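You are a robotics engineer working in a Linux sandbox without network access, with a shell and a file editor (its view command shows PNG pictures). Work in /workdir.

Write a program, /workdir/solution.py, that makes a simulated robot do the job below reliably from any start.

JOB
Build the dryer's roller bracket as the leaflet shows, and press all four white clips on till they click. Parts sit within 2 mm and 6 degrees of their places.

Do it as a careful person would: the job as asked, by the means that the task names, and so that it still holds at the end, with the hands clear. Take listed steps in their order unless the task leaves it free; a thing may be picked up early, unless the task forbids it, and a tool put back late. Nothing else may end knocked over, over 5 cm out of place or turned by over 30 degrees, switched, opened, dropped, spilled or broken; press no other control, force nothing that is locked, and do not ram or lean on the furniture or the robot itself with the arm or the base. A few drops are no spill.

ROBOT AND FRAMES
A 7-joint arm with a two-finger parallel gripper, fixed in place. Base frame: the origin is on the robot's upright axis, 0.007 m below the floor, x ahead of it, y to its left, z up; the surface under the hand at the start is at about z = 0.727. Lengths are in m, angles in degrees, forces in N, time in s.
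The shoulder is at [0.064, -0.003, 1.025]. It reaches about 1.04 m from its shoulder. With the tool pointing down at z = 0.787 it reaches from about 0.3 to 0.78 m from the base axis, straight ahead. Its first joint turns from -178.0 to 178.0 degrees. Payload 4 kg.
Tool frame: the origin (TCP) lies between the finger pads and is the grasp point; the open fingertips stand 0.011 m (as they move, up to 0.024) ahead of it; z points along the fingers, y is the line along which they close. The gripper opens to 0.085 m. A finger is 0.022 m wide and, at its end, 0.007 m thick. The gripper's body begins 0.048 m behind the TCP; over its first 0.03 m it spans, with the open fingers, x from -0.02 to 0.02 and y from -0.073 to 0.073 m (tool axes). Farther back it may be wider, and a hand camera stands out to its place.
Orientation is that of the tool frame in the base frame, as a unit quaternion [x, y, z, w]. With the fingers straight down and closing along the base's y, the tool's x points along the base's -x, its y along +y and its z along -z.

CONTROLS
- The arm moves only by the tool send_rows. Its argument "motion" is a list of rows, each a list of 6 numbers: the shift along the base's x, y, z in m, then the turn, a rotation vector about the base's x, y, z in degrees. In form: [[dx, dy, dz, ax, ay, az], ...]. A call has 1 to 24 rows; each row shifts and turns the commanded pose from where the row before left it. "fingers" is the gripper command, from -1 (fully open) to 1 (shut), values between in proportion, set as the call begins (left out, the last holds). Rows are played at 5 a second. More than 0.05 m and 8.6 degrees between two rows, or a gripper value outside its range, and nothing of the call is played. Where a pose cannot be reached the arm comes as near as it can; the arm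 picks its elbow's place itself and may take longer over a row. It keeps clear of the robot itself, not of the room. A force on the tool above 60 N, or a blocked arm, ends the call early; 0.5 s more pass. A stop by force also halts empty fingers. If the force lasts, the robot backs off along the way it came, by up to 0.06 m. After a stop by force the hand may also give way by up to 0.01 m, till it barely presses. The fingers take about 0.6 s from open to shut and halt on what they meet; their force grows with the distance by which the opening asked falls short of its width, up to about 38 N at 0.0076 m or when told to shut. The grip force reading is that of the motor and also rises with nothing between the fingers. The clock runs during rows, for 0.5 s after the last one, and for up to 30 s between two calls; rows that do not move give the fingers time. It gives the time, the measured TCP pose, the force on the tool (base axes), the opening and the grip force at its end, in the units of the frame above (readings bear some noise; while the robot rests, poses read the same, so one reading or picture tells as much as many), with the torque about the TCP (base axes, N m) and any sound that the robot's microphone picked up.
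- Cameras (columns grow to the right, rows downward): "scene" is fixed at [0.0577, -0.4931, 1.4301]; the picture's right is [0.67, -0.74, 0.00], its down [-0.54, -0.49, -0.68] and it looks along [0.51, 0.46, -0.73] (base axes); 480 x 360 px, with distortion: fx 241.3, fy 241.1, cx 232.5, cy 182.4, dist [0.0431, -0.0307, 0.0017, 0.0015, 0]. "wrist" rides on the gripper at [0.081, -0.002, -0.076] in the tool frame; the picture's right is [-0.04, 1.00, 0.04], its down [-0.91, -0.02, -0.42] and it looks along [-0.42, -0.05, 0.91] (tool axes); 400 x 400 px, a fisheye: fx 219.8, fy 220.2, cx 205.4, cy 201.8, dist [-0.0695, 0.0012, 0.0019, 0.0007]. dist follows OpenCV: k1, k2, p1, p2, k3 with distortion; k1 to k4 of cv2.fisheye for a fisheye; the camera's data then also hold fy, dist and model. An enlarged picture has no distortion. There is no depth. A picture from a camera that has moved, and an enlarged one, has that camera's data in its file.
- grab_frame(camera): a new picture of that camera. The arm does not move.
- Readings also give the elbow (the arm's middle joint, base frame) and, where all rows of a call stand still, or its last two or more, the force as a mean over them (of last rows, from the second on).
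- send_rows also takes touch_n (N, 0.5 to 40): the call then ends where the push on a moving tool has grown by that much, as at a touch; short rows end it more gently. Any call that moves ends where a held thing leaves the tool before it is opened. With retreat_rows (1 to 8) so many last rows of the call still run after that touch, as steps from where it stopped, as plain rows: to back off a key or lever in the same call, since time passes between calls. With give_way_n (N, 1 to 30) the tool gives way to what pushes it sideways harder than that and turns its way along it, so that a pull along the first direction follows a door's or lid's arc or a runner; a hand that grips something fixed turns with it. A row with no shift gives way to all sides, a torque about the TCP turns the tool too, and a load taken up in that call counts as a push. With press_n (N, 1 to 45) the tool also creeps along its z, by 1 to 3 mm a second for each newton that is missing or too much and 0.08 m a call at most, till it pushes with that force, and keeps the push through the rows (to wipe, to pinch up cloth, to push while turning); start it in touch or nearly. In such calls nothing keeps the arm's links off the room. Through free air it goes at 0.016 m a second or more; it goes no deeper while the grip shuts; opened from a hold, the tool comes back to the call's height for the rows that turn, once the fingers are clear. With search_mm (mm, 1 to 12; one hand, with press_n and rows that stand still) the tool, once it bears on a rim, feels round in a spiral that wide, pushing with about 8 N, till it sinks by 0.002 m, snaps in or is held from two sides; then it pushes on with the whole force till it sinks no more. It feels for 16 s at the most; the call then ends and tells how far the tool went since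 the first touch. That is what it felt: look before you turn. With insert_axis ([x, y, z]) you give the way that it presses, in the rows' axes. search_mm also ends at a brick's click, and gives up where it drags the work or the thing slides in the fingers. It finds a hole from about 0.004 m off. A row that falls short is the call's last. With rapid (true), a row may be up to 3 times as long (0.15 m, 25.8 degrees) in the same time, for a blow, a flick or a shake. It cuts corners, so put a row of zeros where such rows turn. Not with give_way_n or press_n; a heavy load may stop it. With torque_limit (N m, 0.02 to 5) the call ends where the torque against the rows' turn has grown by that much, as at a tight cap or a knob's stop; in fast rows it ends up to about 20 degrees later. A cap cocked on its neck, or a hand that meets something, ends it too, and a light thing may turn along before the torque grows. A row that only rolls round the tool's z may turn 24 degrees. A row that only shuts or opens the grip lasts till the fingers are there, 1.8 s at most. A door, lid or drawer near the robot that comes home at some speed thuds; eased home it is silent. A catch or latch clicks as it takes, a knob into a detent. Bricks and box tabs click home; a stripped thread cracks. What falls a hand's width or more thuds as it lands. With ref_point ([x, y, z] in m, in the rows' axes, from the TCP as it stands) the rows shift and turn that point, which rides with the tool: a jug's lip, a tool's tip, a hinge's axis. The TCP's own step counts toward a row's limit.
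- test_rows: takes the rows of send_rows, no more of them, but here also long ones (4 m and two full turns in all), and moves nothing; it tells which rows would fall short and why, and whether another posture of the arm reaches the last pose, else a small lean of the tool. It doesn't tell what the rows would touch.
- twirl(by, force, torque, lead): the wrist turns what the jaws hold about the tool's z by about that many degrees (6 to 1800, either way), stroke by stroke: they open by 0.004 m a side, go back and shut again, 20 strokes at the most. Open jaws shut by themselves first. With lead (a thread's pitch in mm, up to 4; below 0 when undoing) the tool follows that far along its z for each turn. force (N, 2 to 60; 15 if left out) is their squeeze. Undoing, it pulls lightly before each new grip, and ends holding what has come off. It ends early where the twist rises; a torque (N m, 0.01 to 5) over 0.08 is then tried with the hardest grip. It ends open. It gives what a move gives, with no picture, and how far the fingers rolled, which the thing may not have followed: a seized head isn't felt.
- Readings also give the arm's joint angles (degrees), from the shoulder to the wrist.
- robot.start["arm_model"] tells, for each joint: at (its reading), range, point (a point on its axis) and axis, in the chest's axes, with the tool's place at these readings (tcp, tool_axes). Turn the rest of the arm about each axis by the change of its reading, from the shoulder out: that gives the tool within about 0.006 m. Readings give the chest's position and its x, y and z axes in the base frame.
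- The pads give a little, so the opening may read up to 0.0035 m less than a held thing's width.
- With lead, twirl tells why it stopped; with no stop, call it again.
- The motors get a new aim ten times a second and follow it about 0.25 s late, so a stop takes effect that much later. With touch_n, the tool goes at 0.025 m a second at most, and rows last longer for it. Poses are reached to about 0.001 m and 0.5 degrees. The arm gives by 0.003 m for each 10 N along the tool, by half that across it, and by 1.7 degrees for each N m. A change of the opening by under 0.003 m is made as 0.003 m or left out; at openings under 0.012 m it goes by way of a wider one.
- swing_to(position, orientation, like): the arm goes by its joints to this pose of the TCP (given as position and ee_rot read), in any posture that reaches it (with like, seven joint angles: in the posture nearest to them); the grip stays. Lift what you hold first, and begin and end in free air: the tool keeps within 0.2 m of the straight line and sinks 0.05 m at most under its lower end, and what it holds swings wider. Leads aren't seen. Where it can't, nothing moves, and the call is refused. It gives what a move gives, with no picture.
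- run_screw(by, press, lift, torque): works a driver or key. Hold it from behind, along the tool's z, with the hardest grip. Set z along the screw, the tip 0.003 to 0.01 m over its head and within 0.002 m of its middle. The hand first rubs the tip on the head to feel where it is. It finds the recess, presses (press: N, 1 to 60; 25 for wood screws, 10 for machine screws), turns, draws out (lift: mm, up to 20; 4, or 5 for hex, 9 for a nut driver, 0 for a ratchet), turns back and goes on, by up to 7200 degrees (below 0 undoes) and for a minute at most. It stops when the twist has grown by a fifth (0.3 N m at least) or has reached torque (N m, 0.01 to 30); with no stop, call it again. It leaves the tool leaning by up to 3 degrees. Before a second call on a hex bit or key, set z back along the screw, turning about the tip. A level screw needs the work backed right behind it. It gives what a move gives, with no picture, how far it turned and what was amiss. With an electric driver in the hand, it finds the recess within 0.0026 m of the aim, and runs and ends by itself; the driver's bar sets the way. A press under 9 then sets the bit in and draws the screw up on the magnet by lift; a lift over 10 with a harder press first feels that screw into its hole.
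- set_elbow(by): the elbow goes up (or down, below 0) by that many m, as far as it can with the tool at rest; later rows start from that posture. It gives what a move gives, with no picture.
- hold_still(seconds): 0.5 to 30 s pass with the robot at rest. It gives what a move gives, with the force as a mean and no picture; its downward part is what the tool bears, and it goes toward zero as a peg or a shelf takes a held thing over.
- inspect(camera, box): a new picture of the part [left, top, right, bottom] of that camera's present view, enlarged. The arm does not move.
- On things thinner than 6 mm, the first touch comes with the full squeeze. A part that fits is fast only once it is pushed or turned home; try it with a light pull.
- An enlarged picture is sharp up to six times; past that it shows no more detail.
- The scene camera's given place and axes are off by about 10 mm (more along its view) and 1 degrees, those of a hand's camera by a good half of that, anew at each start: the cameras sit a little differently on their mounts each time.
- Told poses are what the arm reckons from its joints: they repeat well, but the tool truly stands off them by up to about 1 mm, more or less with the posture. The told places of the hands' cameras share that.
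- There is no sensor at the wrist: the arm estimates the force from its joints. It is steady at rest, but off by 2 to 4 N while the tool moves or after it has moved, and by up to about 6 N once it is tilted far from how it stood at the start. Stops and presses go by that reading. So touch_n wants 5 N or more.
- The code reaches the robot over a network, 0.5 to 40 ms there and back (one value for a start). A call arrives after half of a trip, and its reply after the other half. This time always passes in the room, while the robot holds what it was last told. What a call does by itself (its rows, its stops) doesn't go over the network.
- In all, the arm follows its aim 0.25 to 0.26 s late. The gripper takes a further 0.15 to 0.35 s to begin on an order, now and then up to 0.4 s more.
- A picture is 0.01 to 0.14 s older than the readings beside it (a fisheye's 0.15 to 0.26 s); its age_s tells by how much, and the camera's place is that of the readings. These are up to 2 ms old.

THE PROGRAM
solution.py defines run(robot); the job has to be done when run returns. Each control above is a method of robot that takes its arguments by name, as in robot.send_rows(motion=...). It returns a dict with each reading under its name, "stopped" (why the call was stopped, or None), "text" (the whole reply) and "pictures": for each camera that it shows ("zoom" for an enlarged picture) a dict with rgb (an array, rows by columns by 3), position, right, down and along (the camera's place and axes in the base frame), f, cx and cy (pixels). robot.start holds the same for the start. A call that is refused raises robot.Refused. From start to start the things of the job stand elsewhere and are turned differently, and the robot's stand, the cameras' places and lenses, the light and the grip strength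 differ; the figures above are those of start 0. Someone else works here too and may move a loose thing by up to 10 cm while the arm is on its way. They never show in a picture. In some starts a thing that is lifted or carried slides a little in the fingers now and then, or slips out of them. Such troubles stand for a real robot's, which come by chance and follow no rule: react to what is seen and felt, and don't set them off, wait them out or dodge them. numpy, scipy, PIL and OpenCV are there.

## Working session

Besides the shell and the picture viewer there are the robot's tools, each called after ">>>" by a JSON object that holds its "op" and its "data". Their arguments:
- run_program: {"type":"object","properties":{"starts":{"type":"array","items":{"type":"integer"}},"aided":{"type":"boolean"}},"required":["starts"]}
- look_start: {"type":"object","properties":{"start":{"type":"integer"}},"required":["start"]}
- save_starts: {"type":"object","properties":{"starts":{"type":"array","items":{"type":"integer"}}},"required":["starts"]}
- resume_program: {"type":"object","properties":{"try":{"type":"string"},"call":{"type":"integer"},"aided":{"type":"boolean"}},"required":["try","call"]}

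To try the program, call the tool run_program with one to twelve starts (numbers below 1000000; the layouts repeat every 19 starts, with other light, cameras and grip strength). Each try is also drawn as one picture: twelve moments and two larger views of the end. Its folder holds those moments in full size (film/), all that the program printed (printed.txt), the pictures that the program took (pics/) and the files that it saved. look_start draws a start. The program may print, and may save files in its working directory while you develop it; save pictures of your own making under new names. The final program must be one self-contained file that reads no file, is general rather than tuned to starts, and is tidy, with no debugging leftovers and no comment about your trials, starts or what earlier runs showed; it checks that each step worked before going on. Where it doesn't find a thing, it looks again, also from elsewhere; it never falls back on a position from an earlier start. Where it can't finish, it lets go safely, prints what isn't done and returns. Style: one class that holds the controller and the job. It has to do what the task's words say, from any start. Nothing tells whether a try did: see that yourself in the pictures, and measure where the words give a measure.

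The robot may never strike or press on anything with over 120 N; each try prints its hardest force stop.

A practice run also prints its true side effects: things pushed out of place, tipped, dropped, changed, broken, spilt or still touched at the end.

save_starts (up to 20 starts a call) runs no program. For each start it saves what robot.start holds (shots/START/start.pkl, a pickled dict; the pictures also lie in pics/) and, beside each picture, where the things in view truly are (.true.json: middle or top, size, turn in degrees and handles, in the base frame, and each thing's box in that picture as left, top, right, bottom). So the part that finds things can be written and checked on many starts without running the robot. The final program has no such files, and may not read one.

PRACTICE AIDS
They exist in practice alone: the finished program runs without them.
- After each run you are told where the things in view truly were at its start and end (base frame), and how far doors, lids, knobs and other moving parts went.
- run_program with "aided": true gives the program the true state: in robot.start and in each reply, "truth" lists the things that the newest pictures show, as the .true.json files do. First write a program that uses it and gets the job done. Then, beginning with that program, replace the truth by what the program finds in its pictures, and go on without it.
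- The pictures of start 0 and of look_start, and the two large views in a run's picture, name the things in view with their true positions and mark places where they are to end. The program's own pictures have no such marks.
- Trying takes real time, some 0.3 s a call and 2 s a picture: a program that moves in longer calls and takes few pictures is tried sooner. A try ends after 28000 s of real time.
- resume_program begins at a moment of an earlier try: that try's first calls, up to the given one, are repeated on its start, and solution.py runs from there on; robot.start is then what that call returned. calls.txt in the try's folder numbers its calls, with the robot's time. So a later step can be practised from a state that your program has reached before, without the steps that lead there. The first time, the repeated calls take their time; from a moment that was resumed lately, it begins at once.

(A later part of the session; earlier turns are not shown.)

```bash
cd /workdir && cat src/a_head.py src/b_const.py src/c_geom.py
```

```text
"""Builds the dryer's roller bracket as its leaflet shows.

The wrist camera is first calibrated against a washer. The parts are then found in
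plan views of the table, measured from close by fitting their edges, measured once
more in the hand, lowered onto their posts and checked there.

Lengths are in mm and angles in degrees. Poses are 4 x 4 matrices.
"""
from collections import namedtuple
from functools import cache
from types import SimpleNamespace

import cv2
import numpy as np
from scipy import ndimage
from scipy.optimize import least_squares
from scipy.spatial.transform import Rotation

UP = np.array([0.0, 0.0, 1.0])
STILL = [0.0] * 6
EDGE_STEP = 1.2  # the change of contrast per pixel that counts as half an edge
FAINT, FOUND, SURE = 0.35, 0.45, 0.7  # shares of a model's outline that a picture has to show

MAT_HEIGHT_GUESS = 735.0
TRAVEL_HEIGHT = 88.0  # of the fingertips above the mat
FULL_OPENING = 85.0
FINGER_HALF_WIDTH = 11.0
CAMERA_BOX = ((30, -32, -150), (104, 32, -62))
MOST_LEAN = 32.0  # of the fingers against a part that is to be mounted
CLIP_FORCE = 42.0  # N; pressing ends once the push has passed this
REGRIP_COST = 40.0
FINGERTIPS = ((0, 13, 26, 43, 58, 72, 85), (24.0, 24.1, 23.7, 21.9, 19.2, 15.5, 10.8))  # opening: reach

# The kit's measures, to be multiplied by the scale that calibration finds.
MAT_THICKNESS = 12.0
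MAT_LENGTH = 791.3
MAT_RIM = 4.0
PLATE_HEIGHT = 20.6
BRACKET_HALF = np.array([165.0, 55.0])
TIP_LENGTH = 9.2

# For each part: how high it is laid out on its peg, a radius at which its colour shows,
# its width in the grip, how far above its foot the fingertips then are, and the turn
# after which it looks the same again (0 if it is round).
PARTS = dict(
    arm=SimpleNamespace(radius=88.0, height=36.0, peg=8.0, face=11.0, width=12.0, bite=5.5, period=360),
    roller=SimpleNamespace(radius=29.0, height=22.0, peg=0.0, face=25.0, width=58.0, bite=5.0, period=0),
    pulley=SimpleNamespace(radius=24.5, height=20.0, peg=0.0, face=22.5, width=49.0, bite=3.0, period=0),
    washer=SimpleNamespace(radius=13.5, height=2.4, peg=10.0, face=10.5, width=27.0, bite=-3.0, period=0),
    clip=SimpleNamespace(radius=17.0, height=6.0, peg=8.0, face=6.8, width=26.2, bite=-1.5, period=120),
    bushing=SimpleNamespace(radius=10.5, height=12.0, peg=0.0, face=8.8, width=21.0, bite=2.0, period=0))

# Places on the bracket, whose y points to its flange, and heights of foot and shoulder.
POSTS = {
    "first shaft": SimpleNamespace(x=-122, y=0, foot=20.6, shoulder=60.6, radius=5.95, tip=4.15),
    "second shaft": SimpleNamespace(x=122, y=0, foot=20.6, shoulder=60.6, radius=5.95, tip=4.15),
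    "pivot": SimpleNamespace(x=-52, y=-12, foot=20.6, shoulder=36.8, radius=5.95, tip=4.15),
    "stop pin": SimpleNamespace(x=62, y=-12, foot=20.6, shoulder=32.9, radius=7.95, tip=2.95),
    "stud": SimpleNamespace(x=20, y=-12, foot=36.2, shoulder=59.5, radius=5.95, tip=4.15)}

# The leaflet's steps: the part, where it goes, and the height of its foot there.
Step = namedtuple("Step", "kind post height")
STEPS = [Step(*step) for step in (
    ("bushing", "first shaft", 20.6), ("bushing", "second shaft", 20.6), ("bushing", "pivot", 20.6),
    ("arm", "stud", 32.7),
    ("washer", "first shaft", 32.6), ("washer", "second shaft", 32.6), ("washer", "stud", 36.2),
    ("roller", "first shaft", 35.0), ("roller", "second shaft", 35.0),
    ("pulley", "stud", 38.6),
    ("washer", "first shaft", 57.0), ("washer", "second shaft", 57.0),
    ("clip", "first shaft", 60.7), ("clip", "second shaft", 60.7),
    ("clip", "pivot", 36.9), ("clip", "stud", 59.6))]

# Roll and lean of the hand, and where the washer then lies in the tool's frame.
CALIBRATION_VIEWS = (
    (0, 0, (50, 0, 150)), (0, 0, (0, 0, 80)), (-100, 0, (0, 0, 80)), (100, 0, (0, 0, 80)),
    (1, 0, (80, 0, 80)), (0, 0, (30, 60, 80)), (0, 0, (30, -60, 80)), (0, 28, (0, 0, 90)),
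    (0, -18, (0, 0, 85)))

# Places to look down on, in the mat's frame, whose y points away from the robot.
NEAR_SURVEY = [(x, -170) for x in (-400, -200, 0, 200, 380)] + [(x, 30) for x in (340, 160, -20, -200, -390)]
FAR_SURVEY = [(-100, 210), (-350, 210), (-580, 30), (-580, -170)] + [(x, -350) for x in (-400, -180, 40, 260, 480)]

# ---------------------------------------------------------------- geometry

def pose_at(point=(0, 0, 0), yaw=0.0, turn=(0, 0, 0)):
    """A pose at a point: yawed about z, then turned by a rotation vector."""
    pose = np.eye(4)
    pose[:3, :3] = (Rotation.from_rotvec(np.array(turn, float), degrees=True)
                    * Rotation.from_euler("z", yaw, degrees=True)).as_matrix()
    pose[:3, 3] = point
    return pose


def hand_pose(point, yaw, lean=0.0, offset=(0, 0, 0)):
    """The tool pose that has `point` at `offset` in the tool's frame.

    The camera is on the side that `yaw` points to; the fingers lean toward that side.
    """
    return (pose_at(point, yaw) @ pose_at(turn=(180, 0, 0)) @ pose_at(turn=(0, lean, 0))
            @ pose_at(-np.asarray(offset, float)))


def shifted(pose, shift):
    return pose_at(shift) @ pose


def carry(pose, points):
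    """Points of the pose's frame, in the frame that the pose is given in."""
    return np.asarray(points, float) @ pose[:3, :3].T + pose[:3, 3]


def local(pose, points):
    """Points in the pose's own frame."""
    return (np.asarray(points, float) - pose[:3, 3]) @ pose[:3, :3]


def turn_between(start, end):
    return Rotation.from_matrix(end[:3, :3] @ start[:3, :3].T).as_rotvec(degrees=True)


def heading(vector):
    return float(np.degrees(np.arctan2(vector[1], vector[0])))


def direction(yaw):
    return np.array([np.cos(np.radians(yaw)), np.sin(np.radians(yaw)), 0.0])


def tilt_of(pose):
    return float(np.degrees(np.arccos(np.clip(pose[2, 2], -1, 1))))


def wrap(angle, period=360.0):
    return (angle + period / 2) % period - period / 2


def norm(vectors):
    return np.linalg.norm(vectors, axis=-1)


def unit(vectors):
    return vectors / np.maximum(norm(vectors), 1e-9)[..., None]


def apart(first, second):
    """The level distance between two poses."""
    return float(norm(first[:2, 3] - second[:2, 3]))


# ---------------------------------------------------------------- pictures

def make_view(picture, mount):
    """A picture with its camera; `mount` corrects the camera's told pose."""
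    told = pose_at(np.asarray(picture["position"]) * 1000)
    axes = np.column_stack([picture["right"], picture["down"], picture["along"]])
    told[:3, :3] = Rotation.from_matrix(axes).as_matrix()
    fisheye = np.asarray(picture["dist"]) if picture.get("model") == "fisheye" else None
    return SimpleNamespace(
        rgb=np.asarray(picture["rgb"], np.uint8), told=told, pose=told @ mount, fisheye=fisheye,
        focal=np.array([picture["f"], picture.get("fy", picture["f"])]),
        centre=np.array([picture["cx"], picture["cy"]]), screens=[])


def project(view, points):
    seen = local(view.pose, points)
    flat = seen[..., :2] / np.maximum(seen[..., 2:], 1e-3)
    if view.fisheye is not None:
        angle = np.arctan(norm(flat))
        bent = angle * np.polyval(np.r_[view.fisheye[::-1], 1], angle ** 2)
        flat = unit(flat) * bent[..., None]
    return flat * view.focal + view.centre


def sample(image, pixels):
    pixels = np.clip(pixels, -1e4, 1e4).astype(np.float32)
    return cv2.remap(image, pixels[..., 0], pixels[..., 1], cv2.INTER_LINEAR,
                     borderMode=cv2.BORDER_REPLICATE)


def in_picture(view, pixels, margin=1):
    size = np.array(view.rgb.shape[1::-1])
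    return np.all((pixels >= margin) & (pixels <= size - 1 - margin), axis=-1)


def make_plan(view, pose, half, pitch):
    """The picture laid on the xy plane of a pose, with `pitch` mm to a pixel."""
    steps = np.arange(-int(half / pitch), int(half / pitch) + 1) * pitch
    xs, ys = np.meshgrid(steps, steps)
    points = carry(pose, np.dstack([xs, ys, np.zeros_like(xs)]))
    pixels = project(view, points)
    shrink = pitch * view.focal[0] / abs(pose[2, 3] - view.pose[2, 3])
    smooth = cv2.GaussianBlur(view.rgb.astype(np.float32), (0, 0), max(0.4 * shrink, 0.4))
    return SimpleNamespace(rgb=sample(smooth, pixels), valid=in_picture(view, pixels),
                           points=points, pitch=pitch, eye=view.pose[:3, 3])


def mosaic(views, middle, half, pitch):
    """Joins views into one from far above, true at the height of its middle."""
    total, weights = 0, 1e-30
    for view in views:
        plan = make_plan(view, pose_at(middle), half, pitch)
        weight = (plan.valid * np.exp(-(norm((plan.points - plan.eye)[..., :2]) / 50) ** 2))[..., None]
        total, weights = total + weight * plan.rgb, weights + weight
    rgb, height = (total / weights)[::-1].astype(np.uint8), 1e4
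    return SimpleNamespace(rgb=rgb, pose=pose_at(middle + height * UP, turn=(180, 0, 0)), fisheye=None,
                           focal=np.full(2, height / pitch), centre=np.full(2, len(rgb) // 2), screens=[])


def excess(rgb, more, less):
    """How far one colour channel exceeds another, from -1 to 1."""
    return (rgb[..., more] - rgb[..., less]) / (rgb[..., more] + rgb[..., less] + 20)


def is_blue(rgb):
    return excess(rgb, 2, 0) > 0.07


def redness(rgb):
    return excess(rgb, 0, 1) - 0.35 * np.maximum(excess(rgb, 1, 2), 0)


def is_red(rgb):
    return redness(rgb) > 0.17


def blobs(plan, mask):
    """The patches of a mask, holes filled, each with the rectangle around it."""
    labels, count = ndimage.label(ndimage.binary_fill_holes(mask & plan.valid))
    found = []
    for index, window in enumerate(ndimage.find_objects(labels), 1):
        points = plan.points[window][labels[window] == index]
        middle, size, yaw = cv2.minAreaRect(points[:, :2].astype(np.float32))
        found.append(SimpleNamespace(
            pose=pose_at((*middle, points[0, 2]), yaw + 90 * (size[1] > size[0])),
            length=max(size) + plan.pitch, width=min(size) + plan.pitch,
            area=len(points) * plan.pitch ** 2))
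    return found


# ---------------------------------------------------------------- edge models

def make_shape(scale, rims=(), walls=(), lines=(), tubes=(), blocks=()):
    """The edges of a thing, and the solids that hide some of them.

    rims: level circles (x, y, radius, z); walls: cylinders (start, end, radius); lines: pairs
    of points; tubes: upright solids (x, y, bore, radius, z0, z1); blocks: corner pairs.
    """
    points, tangents = [np.zeros((0, 3))], [np.zeros((0, 3))]
    for x, y, radius, z in rims:
        angles = np.linspace(0, 2 * np.pi, int(16 + 2.5 * radius), endpoint=False)
        spokes = np.column_stack([np.cos(angles), np.sin(angles), 0 * angles])
        points.append(spokes * radius + (x, y, z))
        tangents.append(np.cross(UP, spokes) * radius * angles[1])
    for start, end in np.array(lines, float):
        count = int(2 * np.sqrt(norm(end - start))) + 1
        points.append(start + np.outer((np.arange(count) + 0.5) / count, end - start))
        tangents.append(np.tile((end - start) / count, (count, 1)))
    return SimpleNamespace(points=np.vstack(points) * scale, tangents=np.vstack(tangents),
                           walls=[[np.multiply(item, scale) for item in wall] for wall in walls],
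                           tubes=np.array(tubes) * scale, blocks=np.array(blocks) * scale)


def hidden(shape, points, eye):
    """Which points the shape's solids hide from the eye, all in the shape's frame."""
    skin = 0.15
    rays = eye - points + 1e-9
    x, y, bore, radius, bottom, top = shape.tubes.reshape(-1, 6).T[..., None]
    enter, leave = np.clip(np.sort((np.array([bottom + skin, top - skin]) - points[:, 2]) / rays[:, 2], axis=0), 0, 1)
    start, way = points[:, :2] - np.dstack([x, y]), rays[:, :2]
    closest = np.clip(-np.sum(start * way, axis=-1) / np.sum(way * way, axis=-1), enter, leave)
    radii = [norm(start + way * at[..., None]) for at in (closest, enter, leave)]
    hit = np.any((leave > enter) & (radii[0] < radius - skin) & (np.maximum(*radii[1:]) > bore + skin), axis=0)
    for low, high in shape.blocks:
        span = np.sort([(low + skin - points) / rays, (high - skin - points) / rays], axis=0)
        hit |= np.maximum(span[0].max(axis=1), 0) < np.minimum(span[1].min(axis=1), 1)
    return hit


def outline(view, shape, pose):
    """Points and tangents, in the shape's frame, of the edges that a view shows."""
    eye = local(pose, view.pose[:3, 3])
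    points, tangents = [shape.points], [shape.tangents]
    for start, end, radius in shape.walls:
        axis = unit(end - start)
        sideways = np.cross(axis, eye - start)
        if norm(sideways) > radius + 0.2 * abs((eye - start) @ axis):
            share = radius / norm(sideways)
            line = np.linspace(start, end, int(np.sqrt(norm(end - start)) * 3) + 2)[1:-1]
            for side in (-1, 1):
                spoke = share * np.cross(unit(sideways), axis) + side * np.sqrt(1 - share ** 2) * unit(sideways)
                points.append(line + radius * spoke)
                tangents.append(np.tile((end - start) / len(line), (len(line), 1)))
    points, tangents = np.vstack(points), np.vstack(tangents)
    placed = carry(pose, points)
    shown = ~hidden(shape, points, eye) & in_picture(view, project(view, placed), 3)
    for screen, where in view.screens:
        shown &= ~hidden(screen, local(where, placed), local(where, view.pose[:3, 3]))
    return points[shown], tangents[shown]


def contrast(rgb):
    """Colours in a space where a step means about the same in light and in shade."""
    red, green, blue = np.moveaxis(np.log(rgb.astype(np.float32) + 40) * 100, -1, 0)
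    return np.dstack([(red + green + blue) / 3, red - green, (red + green) / 2 - blue])


def find_edges(view, image, pose, points, tangents, reach):
    """For each model point, the nearest clear edge across it within `reach` mm."""
    placed = carry(pose, points)
    pixels = project(view, placed)
    along = unit(project(view, carry(pose, points + 0.1 * tangents)) - pixels)
    across = along[:, ::-1] * (1, -1)
    per_mm = view.focal[0] / local(view.pose, placed)[:, 2]
    span = max(reach * np.median(per_mm), 2.5)
    steps = np.arange(-int(2 * span) - 2, int(2 * span) + 3) / 2
    ruler = pixels[:, None] + across[:, None] * steps[:, None]
    profile = np.mean([sample(image, ruler + along[:, None] * side) for side in (-3, -1, 1, 3)], axis=0)
    slope = norm(profile[:, 2:] - profile[:, :-2])
    before, here, after = slope[:, :-2], slope[:, 1:-1], slope[:, 2:]
    clear = here ** 2 / (here ** 2 + EDGE_STEP ** 2) * ((here >= before) & (here > after))
    merit = clear * here ** 0.3 * np.exp(-(steps[2:-2] / span) ** 2)
    best = np.arange(len(points)), merit.argmax(axis=1)
    bend = np.minimum((before - 2 * here + after)[best], -1e-6)
    offset = steps[2:-2][best[1]] + np.clip((before - after)[best] / bend / 4, -0.25, 0.25)
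    pixels = pixels + across * offset[:, None]
    row = pixels[:, None] + along[:, None] * np.array([[-1], [0], [1]])
    steep, flat = (np.sum((sample(image, row + way[:, None]) - sample(image, row - way[:, None])) ** 2, axis=(1, 2))
                   for way in (across, along))
    aligned = np.clip(1.4 * (steep - flat) / (steep + flat + 1e-6), 0, 1)
    return SimpleNamespace(view=view, points=points, across=across, per_mm=per_mm, span=span,
                           pixels=pixels, weight=clear[best] * aligned)


def edge_errors(edges, pose, scale=1.0):
    """How many pixels the model's edges lie from the found ones."""
    shown = project(edges.view, carry(pose, edges.points * scale))
    return np.sum((shown - edges.pixels) * edges.across, axis=1)


def fit_shape(views, shape, pose, doubt, reaches=(2.0, 1.2, 0.7, 0.5)):
    """Moves a shape onto the edges in some views.

    `doubt` tells how far the pose may be off along and about its own axes. The result's
    score is the share of the shape's outline that was found in place; `weakest` is that
    share among the edges of the direction that fared worst.
    """
    images = [cv2.GaussianBlur(contrast(view.rgb), (0, 0), 0.9) for view in views]
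    doubt, state, found = np.asarray(doubt, float), np.zeros(6), []

    def placed(values):
        return pose @ pose_at(values[:3] * doubt[:3], turn=values[3:] * doubt[3:])

    def errors(values):
        where = placed(values)
        return np.concatenate([edge_errors(edges, where) for edges in found])

    for reach in reaches:
        outlines = [outline(view, shape, placed(state)) for view in views]
        found = [find_edges(view, image, placed(state), *seen, reach)
                 for view, image, seen in zip(views, images, outlines) if len(seen[0]) > 8]
        if not found:
            return SimpleNamespace(pose=pose, score=0.0, weakest=0.0, edges=[])
        weight = np.concatenate([edges.weight for edges in found])
        slack = np.concatenate([np.full(len(edges.points), edges.span / 3) for edges in found])
        now = errors(state)
        slopes = np.column_stack([(errors(state + step) - now) / 0.01 for step in np.eye(6) * 0.01])
        change = np.zeros(6)
        for _ in range(4):
            trust = slopes.T * (0.2 * weight / (1 + ((now + slopes @ change) / slack) ** 2) ** 2)
            change = -np.linalg.solve(trust @ slopes + np.eye(6), trust @ now + state)
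        state = state + change
    near = np.concatenate([np.maximum(0.3 * edges.per_mm, 1.2) for edges in found])
    hits, across = weight * np.exp(-(errors(state) / near) ** 4), np.vstack([edges.across for edges in found])
    weakest = min(np.average(hits, weights=(across @ direction(yaw)[:2]) ** 4 + 1e-9) for yaw in range(0, 180, 15))
    return SimpleNamespace(pose=placed(state), score=float(hits.mean()), weakest=float(weakest), edges=found)


def score_of(fit):
    return fit.score


def edge_field(plan):
    """Each pixel's edge as a vector at twice its angle, of length 0 to 1."""
    image = cv2.GaussianBlur(contrast(plan.rgb), (0, 0), 0.8)
    down, right = np.gradient(image, axis=(0, 1))
    field = np.dstack([np.sum(right ** 2 - down ** 2, axis=2), np.sum(2 * right * down, axis=2)])
    field /= (ndimage.maximum_filter(norm(field), 3) + (1.5 * EDGE_STEP) ** 2)[..., None]
    return (field * ndimage.binary_erosion(plan.valid, iterations=2)[..., None]).astype(np.float32)


def match_edges(field, points, tangents):
    """How well edges at `points` (pixels from the middle) match at each place of a field."""
    cells = np.round(points[:, :2]).astype(int)
    half = np.abs(cells).max(axis=0)
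    angle = 2 * np.arctan2(tangents[:, 0], -tangents[:, 1])
    stamp = np.zeros((2 * half[1] + 1, 2 * half[0] + 1, 2), np.float32)
    shares = norm(tangents) / norm(tangents).sum()
    np.add.at(stamp, tuple((cells + half).T[::-1]), (np.array([np.cos(angle), np.sin(angle)]) * shares).T)
    return sum(cv2.filter2D(field[..., k], -1, stamp[..., k], borderType=cv2.BORDER_CONSTANT) for k in (0, 1))


def search_shape(view, shape, poses, radius, pitch):
    """Slides each pose level by up to `radius` to its best match; the best come first."""
    middle = carry(poses[0], shape.points).mean(axis=0)
    size = norm(carry(poses[0], shape.points) - middle).max()
    plan = make_plan(view, pose_at(middle), radius + 1.3 * size, pitch)
    field = edge_field(plan)
    allowed = norm(plan.points - middle) <= radius

    def laid(points):
        rays = points - plan.eye
        return plan.eye + rays * (middle[2] - plan.eye[2]) / rays[:, 2:]

    found = []
    for pose in poses:
        points, tangents = outline(view, shape, pose)
        if len(points) > 8:
            flat = laid(carry(pose, points))
            scores = match_edges(field, (flat - middle) / pitch,
                                 laid(carry(pose, points + 0.1 * tangents)) - flat) * allowed
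            best = np.unravel_index(scores.argmax(), scores.shape)
            found.append(SimpleNamespace(pose=shifted(pose, plan.points[best] - middle),
                                         score=float(scores[best])))
    return sorted(found, key=lambda match: -match.score)



def triangulate(views, shape, poses, anchor):
    """Slides a shape onto each view by itself, then puts its `anchor` where the sight lines meet."""
    fits = [fit_shape([view], shape, pose, (2, 2, 0.1, 0, 0, 0), (0.8, 0.5, 0.4)) for view, pose in zip(views, poses)]
    points = [carry(fit.pose, anchor) for fit in fits]
    rays = [unit(point - view.pose[:3, 3]) for view, point in zip(views, points)]
    across = [np.eye(3) - np.outer(ray, ray) for ray in rays]
    meeting = np.linalg.solve(sum(across), sum(matrix @ point for matrix, point in zip(across, points)))
    return SimpleNamespace(pose=shifted(fits[0].pose, meeting - points[0]), score=min(fit.score for fit in fits),
                           miss=float(2 * norm(across[0] @ (meeting - points[0]))))
```

```bash
cd /workdir && cat src/d_shapes.py src/e_detect.py src/f_ctrl.py
```

```text
# ---------------------------------------------------------------- the kit

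def rectangle(half_length, near, far, z):
    corners = [(-half_length, near, z), (half_length, near, z), (half_length, far, z), (-half_length, far, z)]
    return [(corners[k - 1], corners[k]) for k in range(4)]


def upright(x, y, radius, bottom, top):
    return (x, y, bottom), (x, y, top), radius


def stepped_post(x, y, foot, shoulder, radius=5.95, tip=4.15):
    top = shoulder + TIP_LENGTH
    return dict(rims=[(x, y, radius, foot), (x, y, radius, shoulder), (x, y, tip, shoulder), (x, y, tip - 1, top)],
                walls=[upright(x, y, radius, foot, shoulder), upright(x, y, tip, shoulder, top - 1.8)],
                tubes=[(x, y, -1, radius, 0, shoulder), (x, y, -1, tip, 0, top - 1)])


def clip_drawing():
    """A hub in a triangle of rods, with a knob at each corner."""
    knobs = [14.1 * direction(90 + 120 * k) + 3 * UP for k in range(3)]
    rods = [np.linspace(knobs[k - 1], knobs[k], 9)[1:-1] for k in range(3)]
    return dict(rims=[(x, y, 2.8, z) for x, y, _ in knobs for z in (0, 6)]
                + [(0, 0, 8.4, 0.4), (0, 0, 8.4, 5.6), (0, 0, 4.3, 5.3)],
                walls=[(rod[0], rod[-1], 2.2) for rod in rods] + [upright(x, y, 2.8, 0, 6) for x, y, _ in knobs],
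                tubes=[(0, 0, 4.3, 8.4, 0.7, 5.3)] + [(x, y, -1, 2.8, 0, 6) for x, y, _ in knobs]
                + [(x, y, -1, 2.2, 1.4, 4.6) for x, y, _ in np.vstack(rods)])


def joined(*pieces):
    return {key: [item for piece in pieces for item in piece.get(key, ())]
            for key in ("rims", "walls", "lines", "tubes", "blocks")}


@cache
def make_kit(scale):
    """The edge models of the bracket and its parts, each standing on z = 0."""
    posts = {name: stepped_post(**vars(post)) for name, post in POSTS.items()}
    drawings = dict(
        posts,
        bracket=joined(
            *(post for name, post in posts.items() if name != "stud"),
            dict(rims=[(x, y, 3.9, 22) for x in (-149, 149) for y in (-36, 33)],
                 lines=rectangle(164.85, -54.8, 54.8, 16.9) + rectangle(157.8, -44.7, 43.2, 20.6)
                 + [((-157.8, 43.2, 35), (157.8, 43.2, 35))],
                 blocks=[((-158, 43.2, 0), (158, 45.5, 35))])),
        arm=joined(
            stepped_post(0, 0, 3.5, 26.8),
            dict(rims=[(-72, 0, 6.5, 3.5), (42, 0, 4, 3.5)],
                 lines=list(np.array(rectangle(70, -14, 14, 3.5)) - (17, 0, 0)),
                 blocks=[((-87, -14, 0), (53, 14, 3.5))])),
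        bushing=dict(rims=[(0, 0, 10.45, 11.7), (0, 0, 7.1, 12), (0, 0, 10.45, 0.3)],
                     walls=[upright(0, 0, 10.45, 0, 12)], tubes=[(0, 0, 6.3, 10.45, 0.3, 11.7)]),
        washer=dict(rims=[(0, 0, 13.5, 2), (0, 0, 6.4, 1.9), (0, 0, 13.5, 0.3)],
                    tubes=[(0, 0, 6.4, 13.6, 0.2, 2.1)]),
        roller=dict(rims=[(0, 0, 28.9, 20.5), (0, 0, 20.9, 22), (0, 0, 11, 22), (0, 0, 6.3, 21.3), (0, 0, 28.9, 1.4)],
                    walls=[upright(0, 0, 28.9, 1.4, 20.5)], tubes=[(0, 0, 6.3, 28.9, 1.4, 20.5)]),
        pulley=dict(rims=[(0, 0, 24.3, 19.7), (0, 0, 6.25, 19.4), (0, 0, 24.3, 1.9)],
                    walls=[upright(0, 0, 21.3, 2, 18)], tubes=[(0, 0, 6.25, 21.3, 0, 19), (0, 0, 7, 24.3, 18, 19.7)]),
        clip=clip_drawing())
    return {kind: make_shape(scale, **drawing) for kind, drawing in drawings.items()}



def make_part(kind, pose, score):
    """A loose part; a stray one has left the place where it was laid out."""
    return SimpleNamespace(kind=kind, pose=pose, score=score, failures=0, stray=False, upside_down=False)


def on_edge(part):
    return part.kind in ("clip", "washer") and tilt_of(part.pose) > 55


def freedom(kind, across, along, tilt):
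    """The doubt about a part's pose; a round part's turn about its axis is left alone."""
    return across, across, along, tilt, tilt, 6 * bool(PARTS[kind].period)


@cache
def stances(kind, scale, tipped):
    """The ways in which a part may lie on the plane z = 0."""
    size = PARTS[kind]
    if not tipped:
        return [pose_at(yaw=yaw) for yaw in range(0, size.period or 1, 2 if kind == "arm" else 10)]
    if kind == "arm":
        turns = [(way, tilt, 0) for tilt in (-110, -45, 45, 110) for way in range(0, 360, 3)]
    elif kind == "clip":
        turns = [(way, tilt, yaw) for tilt in (25, 45, 65, 90) for way in range(0, 360, 30 if tilt < 60 else 15)
                 for yaw in range(0, 120, 30 if tilt < 60 else 120)]
    else:
        turns = [(way, tilt, 0) for tilt in (15, 30, 45, 65, 90) for way in range(0, 360, 45 if tilt < 40 else 12)]
    poses = [pose_at(yaw=way) @ pose_at(yaw=yaw, turn=(tilt, 0, 0)) for way, tilt, yaw in turns]
    points = make_kit(scale)[kind].points
    return [shifted(pose, -np.r_[pose[:2, 2] * size.height / 2 * scale, (points @ pose[2, :3]).min()])
            for pose in poses]


def posts_of(step):
    """The posts that pass through a step's part."""
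    return ("stop pin", "pivot") if step.kind == "arm" else (step.post,)


def top_of(step):
    return POSTS[posts_of(step)[-1]].shoulder + TIP_LENGTH


def entry_of(step):
    """The height from which on a post guides the step's part."""
    return top_of(step) - TIP_LENGTH * (step.kind != "clip")


def finger_corners(hand, opening):
    return carry(hand, [(x, y, fingertip(opening)) for x in (-FINGER_HALF_WIDTH, FINGER_HALF_WIDTH)
                        for y in (-opening / 2 - 7, opening / 2 + 7)])


def fingertip(opening):
    return float(np.interp(opening, *FINGERTIPS))


def hand_boxes(width, gap):
    """Corner pairs of the room that the hand takes while it closes by `gap` a side onto a width."""
    tip, inner, outer = fingertip(width), width / 2, width / 2 + gap
    half = np.array([[(-11, inner, -99), (11, outer + 8, tip)], [(-11, inner, -99), (11, outer + 15, tip - 18)],
                     [(-20, inner, -99), (20, outer + 32, tip - 38)], [(-38, -1, -250), (38, 73, -48)]])
    return np.vstack([half, np.sort(half * (1, -1, 1), axis=1)])

# ---------------------------------------------------------------- finding things

def depth_in(mat, points):
    """How far inside the mat's rim some points lie."""
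    return np.min((mat.length / 2, mat.width / 2) - np.abs(local(mat.pose, points)[..., :2]), axis=-1)


def washer_edges(view, point, scale):
    """The edges, at scale 1, of the washer nearest a point; None if there is none."""
    plan = make_plan(view, pose_at(point), 60, 0.5)
    reds = [blob for blob in blobs(plan, is_red(plan.rgb)) if 19 < blob.width <= blob.length < 38]
    if not reds:
        return None
    red = min(reds, key=lambda blob: norm(blob.pose[:3, 3] - point))
    guess = plan.eye + (red.pose[:3, 3] - plan.eye) * 27.4 * scale / red.width - UP
    fit = fit_shape([view], make_kit(scale)["washer"], pose_at(guess), (5, 5, 8, 0, 0, 0))
    if fit.score < 0.6:
        return None
    fit.edges[0].points = fit.edges[0].points / scale
    return fit.edges[0]



def fit_part(views, kind, shape, pose):
    """Fits a part that lies in any way near a pose."""
    fits = [fit_shape(views, shape, pose, freedom(kind, 3, 4, 5))]
    if kind == "arm" and fits[0].score < SURE:
        fits += [fit_shape(views, shape, pose @ pose_at(rise * UP, turn=(roll, 0, 0)), freedom(kind, 6, 15, 10),
                           (6, 4, 3, 2, 1.2, 0.7, 0.5)) for rise in (0, 12) for roll in (0, -18, 18)]
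    return max(fits, key=score_of)


def ring(radius, z, count=24):
    return np.array([radius * direction(yaw) + z * UP for yaw in np.arange(count) * 360 / count])


def colour_at(view, points):
    return np.median(sample(view.rgb, project(view, points)[None])[0], axis=0)


def rim_colours(view, shape, pose):
    """The colours just inside and just outside a shape's silhouette, all the way round."""
    hull = cv2.convexHull(project(view, carry(pose, shape.points)).astype(np.float32))[:, 0]
    hull = np.vstack([hull, hull[:1]])
    lengths = np.r_[0, np.cumsum(norm(np.diff(hull, axis=0)))]
    rim = np.column_stack([np.interp(np.linspace(0, lengths[-1], 32), lengths, axis) for axis in hull.T])
    middle = rim.mean(axis=0)
    return sample(view.rgb, middle + np.multiply.outer((0.86, 1.2), rim - middle)).astype(float)


def has_colour(view, kind, shape, pose, scale):
    """Whether a part of this kind, lying so, would have the colours that the view shows."""
    size = PARTS[kind]
    height = (3.5 if kind == "arm" else size.height) * np.clip(0.5 + unit(local(pose, view.pose[:3, 3]))[2], 0, 1)
    face, inner = (colour_at(view, carry(pose, ring(radius, height) * scale)) for radius in (size.face, 15))
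    warmth = excess(face, 0, 2)
    dark_rim = face.sum() < 0.65 * inner.sum() or (tilt_of(pose) > 60 and face.max() < 120)
    if kind == "bushing":
        inside, outside = excess(rim_colours(view, shape, pose), 0, 2)
        return warmth > 0.12 and redness(face) < 0.28 and np.percentile(inside - outside, 30) > 0.05
    return dict(washer=redness(face) > 0.14, clip=-0.12 < warmth < 0.2, roller=dark_rim, arm=warmth > 0.03,
                pulley=warmth > 0.02 and not dark_rim)[kind]


def likely_places(view, kind, shape, height):
    """Scores and points of the places where a view may show a level part's top at this height."""
    plan = make_plan(view, pose_at((*view.pose[:2, 3], height)), 170, 0.8)
    field = edge_field(plan)
    points, tangents = outline(view, shape, pose_at(plan.points[plan.valid].mean(axis=0) - 1000 * UP))
    scores = np.max([match_edges(field, carry(pose, points) / plan.pitch, carry(pose, tangents))
                     for pose in stances(kind, 1, False)], axis=0)
    if kind == "bushing":
        warmth = ndimage.median_filter(excess(plan.rgb, 0, 2) * (redness(plan.rgb) < 0.22), 3).clip(0.1)
        glow = ndimage.gaussian_filter(ndimage.white_tophat(warmth, 31) * plan.valid, 6)
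        scores = np.maximum(scores * (glow > 0.02), (8 * glow).clip(0, 0.5) + glow)
    peaks = (scores == ndimage.maximum_filter(scores, 25)) & (scores > 0.33)
    return list(zip(scores[peaks], plan.points[peaks]))


def lumps(view, radius, height):
    """The places where a view shows anything of about this size, the plainest first."""
    plan = make_plan(view, pose_at((*view.pose[:2, 3], height)), 170, radius / 8)
    image = contrast(plan.rgb)
    xx, xy, yy = (20 * ndimage.gaussian_filter(image - image.mean(axis=(0, 1)), (4.5, 4.5, 0), order=(k, 2 - k, 0))
                  for k in range(3))
    strength = np.sum(xx * yy - xy ** 2, axis=2) * plan.valid
    peaks = (strength == ndimage.maximum_filter(strength, 13)) & (strength > 6)
    return list(plan.points[peaks][np.argsort(-strength[peaks])[:14]])

# ---------------------------------------------------------------- the job

class BracketBuilder:
    """Drives the arm and builds the bracket."""

    def __init__(self, robot):
        self.robot = robot
        self.reading = self.hand = None
        self.clicks = 0  # how often a clip was heard to snap
        self.note(robot.start)
        self.aim = self.hand  # the commanded pose
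        self.mount = np.eye(4)
        self.lens = make_view(robot.start["pictures"]["wrist"], self.mount)
        self.camera = np.linalg.inv(self.hand) @ self.lens.told
        model = robot.start["arm_model"]
        joints = np.array(model["point"]) * 1000
        self.shoulder = np.array(robot.start["chest position"]) * 1000 + (*joints[0, :2], joints[1, 2])
        self.arm_length = norm(joints[3] - joints[1]) + norm(joints[5] - joints[3])
        self.hand_length = norm(np.array(model["tcp"]) * 1000 - joints[5])
        self.scale = 1.0
        self.kit = make_kit(self.scale)
        self.mat = SimpleNamespace(pose=pose_at(MAT_HEIGHT_GUESS * UP), length=0.0, width=0.0)
        self.bracket = None
        self.fixtures = np.zeros((0, 3))  # points on the pegs and rails
        self.loose = []  # the parts that lie about
        self.held = None  # the part in the hand: its kind, the grip, and where it was last felt
        self.done = []  # the steps whose parts were seen seated

    # ------------------------------------------------------------ moving

    def note(self, reply):
        self.reading = reply
        self.clicks += any(word in str(reply.get("heard")) for word in ("snap", "click"))
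        self.hand = pose_at(np.array(reply["position"]) * 1000)
        self.hand[:3, :3] = Rotation.from_quat(reply["ee_rot"]).as_matrix()
        return reply

    @property
    def opening(self):
        return self.reading["opening"] * 1000

    @property
    def level(self):
        return self.mat.pose[2, 3]

    def holding(self):
        """Whether the fingers still bear on the part that they took."""
        return self.held is not None and -4.5 < self.opening - PARTS[self.held.kind].width * self.scale < 3

    def bearing(self, point):
        return heading(point - self.shoulder)

    def slack(self, hand):
        """How much farther the arm could stretch at this pose."""
        return self.arm_length - norm(carry(hand, -self.hand_length * UP) - self.shoulder)

    def within_reach(self, hand):
        """The pose, drawn toward the robot if the arm would have to stretch for it."""
        return shifted(hand, min(self.slack(hand) - 20, 0) * direction(self.bearing(hand[:3, 3])))

    def send(self, rows, opening=None, **options):
        """Plays rows of shifts and turns; tells whether they ran to their end."""
        if opening is not None:
            options["fingers"] = float(np.clip(1 - 2 * opening / FULL_OPENING, -1, 1))
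        rows = np.array(rows, float)
        for row in rows:
            self.aim = pose_at(self.aim[:3, 3] + row[:3], turn=row[3:]) @ shifted(self.aim, -self.aim[:3, 3])
        for first in range(0, len(rows), 24):
            motion = rows[first:first + 24] / (1000, 1000, 1000, 1, 1, 1)
            holding = self.holding()
            self.note(self.robot.send_rows(motion=motion.tolist(), **options))
            if holding:
                self.held.place = self.hand[:3, 3]
            if self.reading["stopped"]:
                self.aim = self.hand
                return False
        return True

    def trim_aim(self):
        """Corrects the record of the commanded pose by a reading in free air, which scatters round it."""
        error = (self.hand - self.aim)[:3, 3]
        share = 0.3 if norm(error) < 1.5 else 1.0
        self.aim = (pose_at(self.aim[:3, 3] + share * error, turn=share * turn_between(self.aim, self.hand))
                    @ shifted(self.aim, -self.aim[:3, 3]))

    def rows_between(self, start, goal, pace):
        """Rows along a straight line that never wind the wrist through its stop."""
        ends = []
        for pose in (start, goal):
            bearing = self.bearing(pose[:3, 3])
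            ends.append(bearing + wrap(heading(pose[:3, 1]) + 90 - bearing))
        roll = ends[1] - ends[0]
        lean = turn_between(start, pose_at(yaw=-roll) @ goal)
        shift = goal[:3, 3] - start[:3, 3]
        count = int(max(norm(shift) / pace, (abs(roll) + norm(lean)) / 8.4)) + 1
        turns = [pose_at(yaw=roll * share) @ pose_at(turn=lean * share) for share in np.linspace(0, 1, count + 1)]
        return [np.r_[shift / count, turn_between(a, b)] for a, b in zip(turns, turns[1:])]

    def move(self, *goals, pace=35.0, rest=1, **options):
        rows = [row for start, goal in zip((self.aim,) + goals, goals)
                for row in self.rows_between(start, goal, pace)]
        return self.send(rows + [STILL] * rest, **options)

    def raised(self, hand):
        """The pose lifted, if need be, till the fingers pass over everything on the mat."""
        lowest = carry(hand, [(side, 0, 24) for side in (-FINGER_HALF_WIDTH, FINGER_HALF_WIDTH)])[:, 2].min()
        return shifted(hand, max(self.level + TRAVEL_HEIGHT - lowest, 0) * UP)

    def travel(self, goal, **options):
        """Goes up, across and down to a pose, and comes to rest there."""
        for _ in range(3):
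            stops = [self.raised(pose) for pose in (self.aim, goal)
                     if self.raised(pose)[2, 3] > pose[2, 3] + 3 and apart(self.aim, goal) > 5]
            if self.move(*stops, goal, rest=5, **options):
                self.trim_aim()
                if norm((goal - self.hand)[:3, 3]) < 2:
                    return
            elif "left the tool" not in self.reading["text"]:
                raise RuntimeError("the arm is blocked: " + self.reading["stopped"])

    def swing(self, goal):
        """Goes to a pose in free air with the elbow up and the wrist unwound."""
        bearing = self.bearing(goal[:3, 3])
        like = [bearing, 30, 0, 80, 0, 60, wrap(heading(goal[:3, 1]) + 90 - bearing)]
        self.note(self.robot.swing_to(position=(goal[:3, 3] / 1000).tolist(), like=like,
                                      orientation=Rotation.from_matrix(goal[:3, :3]).as_quat().tolist()))
        self.send([STILL] * 3)
        self.aim = self.hand

    # ------------------------------------------------------------ looking

    def above(self, point, distance, yaw, lean):
        """The tool pose that has the camera straight above a point."""
        return hand_pose(point + distance * UP, yaw, lean, (self.camera @ self.mount)[:3, 3])

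    def wide_view(self):
        return make_view(self.robot.grab_frame(camera="wrist")["pictures"]["wrist"], self.mount)

    def close_view(self, point, radius):
        """An enlarged picture of what lies within `radius` of a point."""
        self.lens.pose = self.hand @ self.camera @ self.mount
        size = np.array(self.lens.rgb.shape[1::-1])
        half = int(np.clip(self.lens.focal[0] * np.arctan2(radius, norm(point - self.lens.pose[:3, 3])), 33, 150))
        left, top = np.clip(project(self.lens, point) - half, 0, size - 2 * half).astype(int).tolist()
        reply = self.robot.inspect(camera="wrist", box=[left, top, left + 2 * half, top + 2 * half])
        return make_view(reply["pictures"]["zoom"], self.mount)

    def overview(self, bearing):
        """A wide picture of the table from high up, and its plan."""
        spot = np.r_[self.shoulder[:2], self.level] + 560 * direction(bearing)
        self.swing(self.above(spot, 440, bearing, 18))
        view = self.wide_view()
        return view, make_plan(view, pose_at(spot), 640, 2.0)

    def find_mat(self):
        """Finds the blue mat; returns the places of the red patches on it."""
        self.move(shifted(self.hand, max(self.level + 330 - self.hand[2, 3], 0) * UP), opening=FULL_OPENING)
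        bearings = [0, -55, 55, -110, 110]
        for _ in range(8):
            if not bearings:
                break
            bearing = bearings.pop(0)
            view, plan = self.overview(bearing)
            for mat in sorted(blobs(plan, ndimage.binary_opening(is_blue(plan.rgb), iterations=2)),
                              key=lambda blob: -blob.area)[:3]:
                reds = blobs(plan, is_red(plan.rgb) & (depth_in(mat, plan.points) > 6))
                washers = [red.pose[:3, 3] for red in reds if 16 < red.width <= red.length < 42]
                if mat.area < 50000 or not washers:
                    continue
                if abs(self.bearing(mat.pose[:3, 3]) - bearing) < 9:
                    self.mat = mat
                    return washers
                bearings.insert(0, self.bearing(mat.pose[:3, 3]))
                break
        raise RuntimeError("the mat with the parts was not found")

    def calibrate(self, washer):
        """Finds the camera's mount, the mat's height and the kit's scale from views of a washer."""
        bearing = self.bearing(washer)
        start = np.r_[np.zeros(6), washer + PARTS["washer"].peg * UP, 0.97]
        doubt = np.array([8, 8, 10, 0.8, 0.8, 0.8, 50, 50, 12, 0.04])
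        state, sightings = start, []

        def errors(values):
            parts = [(values - start) / doubt]
            for edges in sightings:
                edges.view.pose = edges.view.told @ pose_at(values[:3], turn=values[3:6])
                parts.append(edges.weight * edge_errors(edges, pose_at(values[6:9]), values[9]) / edges.per_mm)
            return np.concatenate(parts)

        for roll, lean, offset in CALIBRATION_VIEWS:
            goal = hand_pose(state[6:9], bearing + roll, lean, offset)
            if roll:
                self.swing(goal)
            else:
                self.move(goal, rest=5)
            edges = washer_edges(self.close_view(state[6:9], 24 if len(sightings) > 3 else 42), state[6:9], state[9])
            if edges is not None:
                sightings.append(edges)
                state = least_squares(errors, state, x_scale=doubt, loss="soft_l1", f_scale=0.3).x
                self.mount = pose_at(state[:3], turn=state[3:6])
            elif not sightings:
                return False
        self.trace("calibration", state, len(sightings), np.std(errors(state)[10:]))  # DEBUG
        if len(sightings) < len(CALIBRATION_VIEWS) - 1 or np.std(errors(state)[10:]) > 0.6:
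            self.mount = np.eye(4)
            return False
        self.scale = float(state[9])
        self.kit = make_kit(self.scale)
        self.mat.pose[2, 3] = state[8] - PARTS["washer"].peg * self.scale
        return True
```

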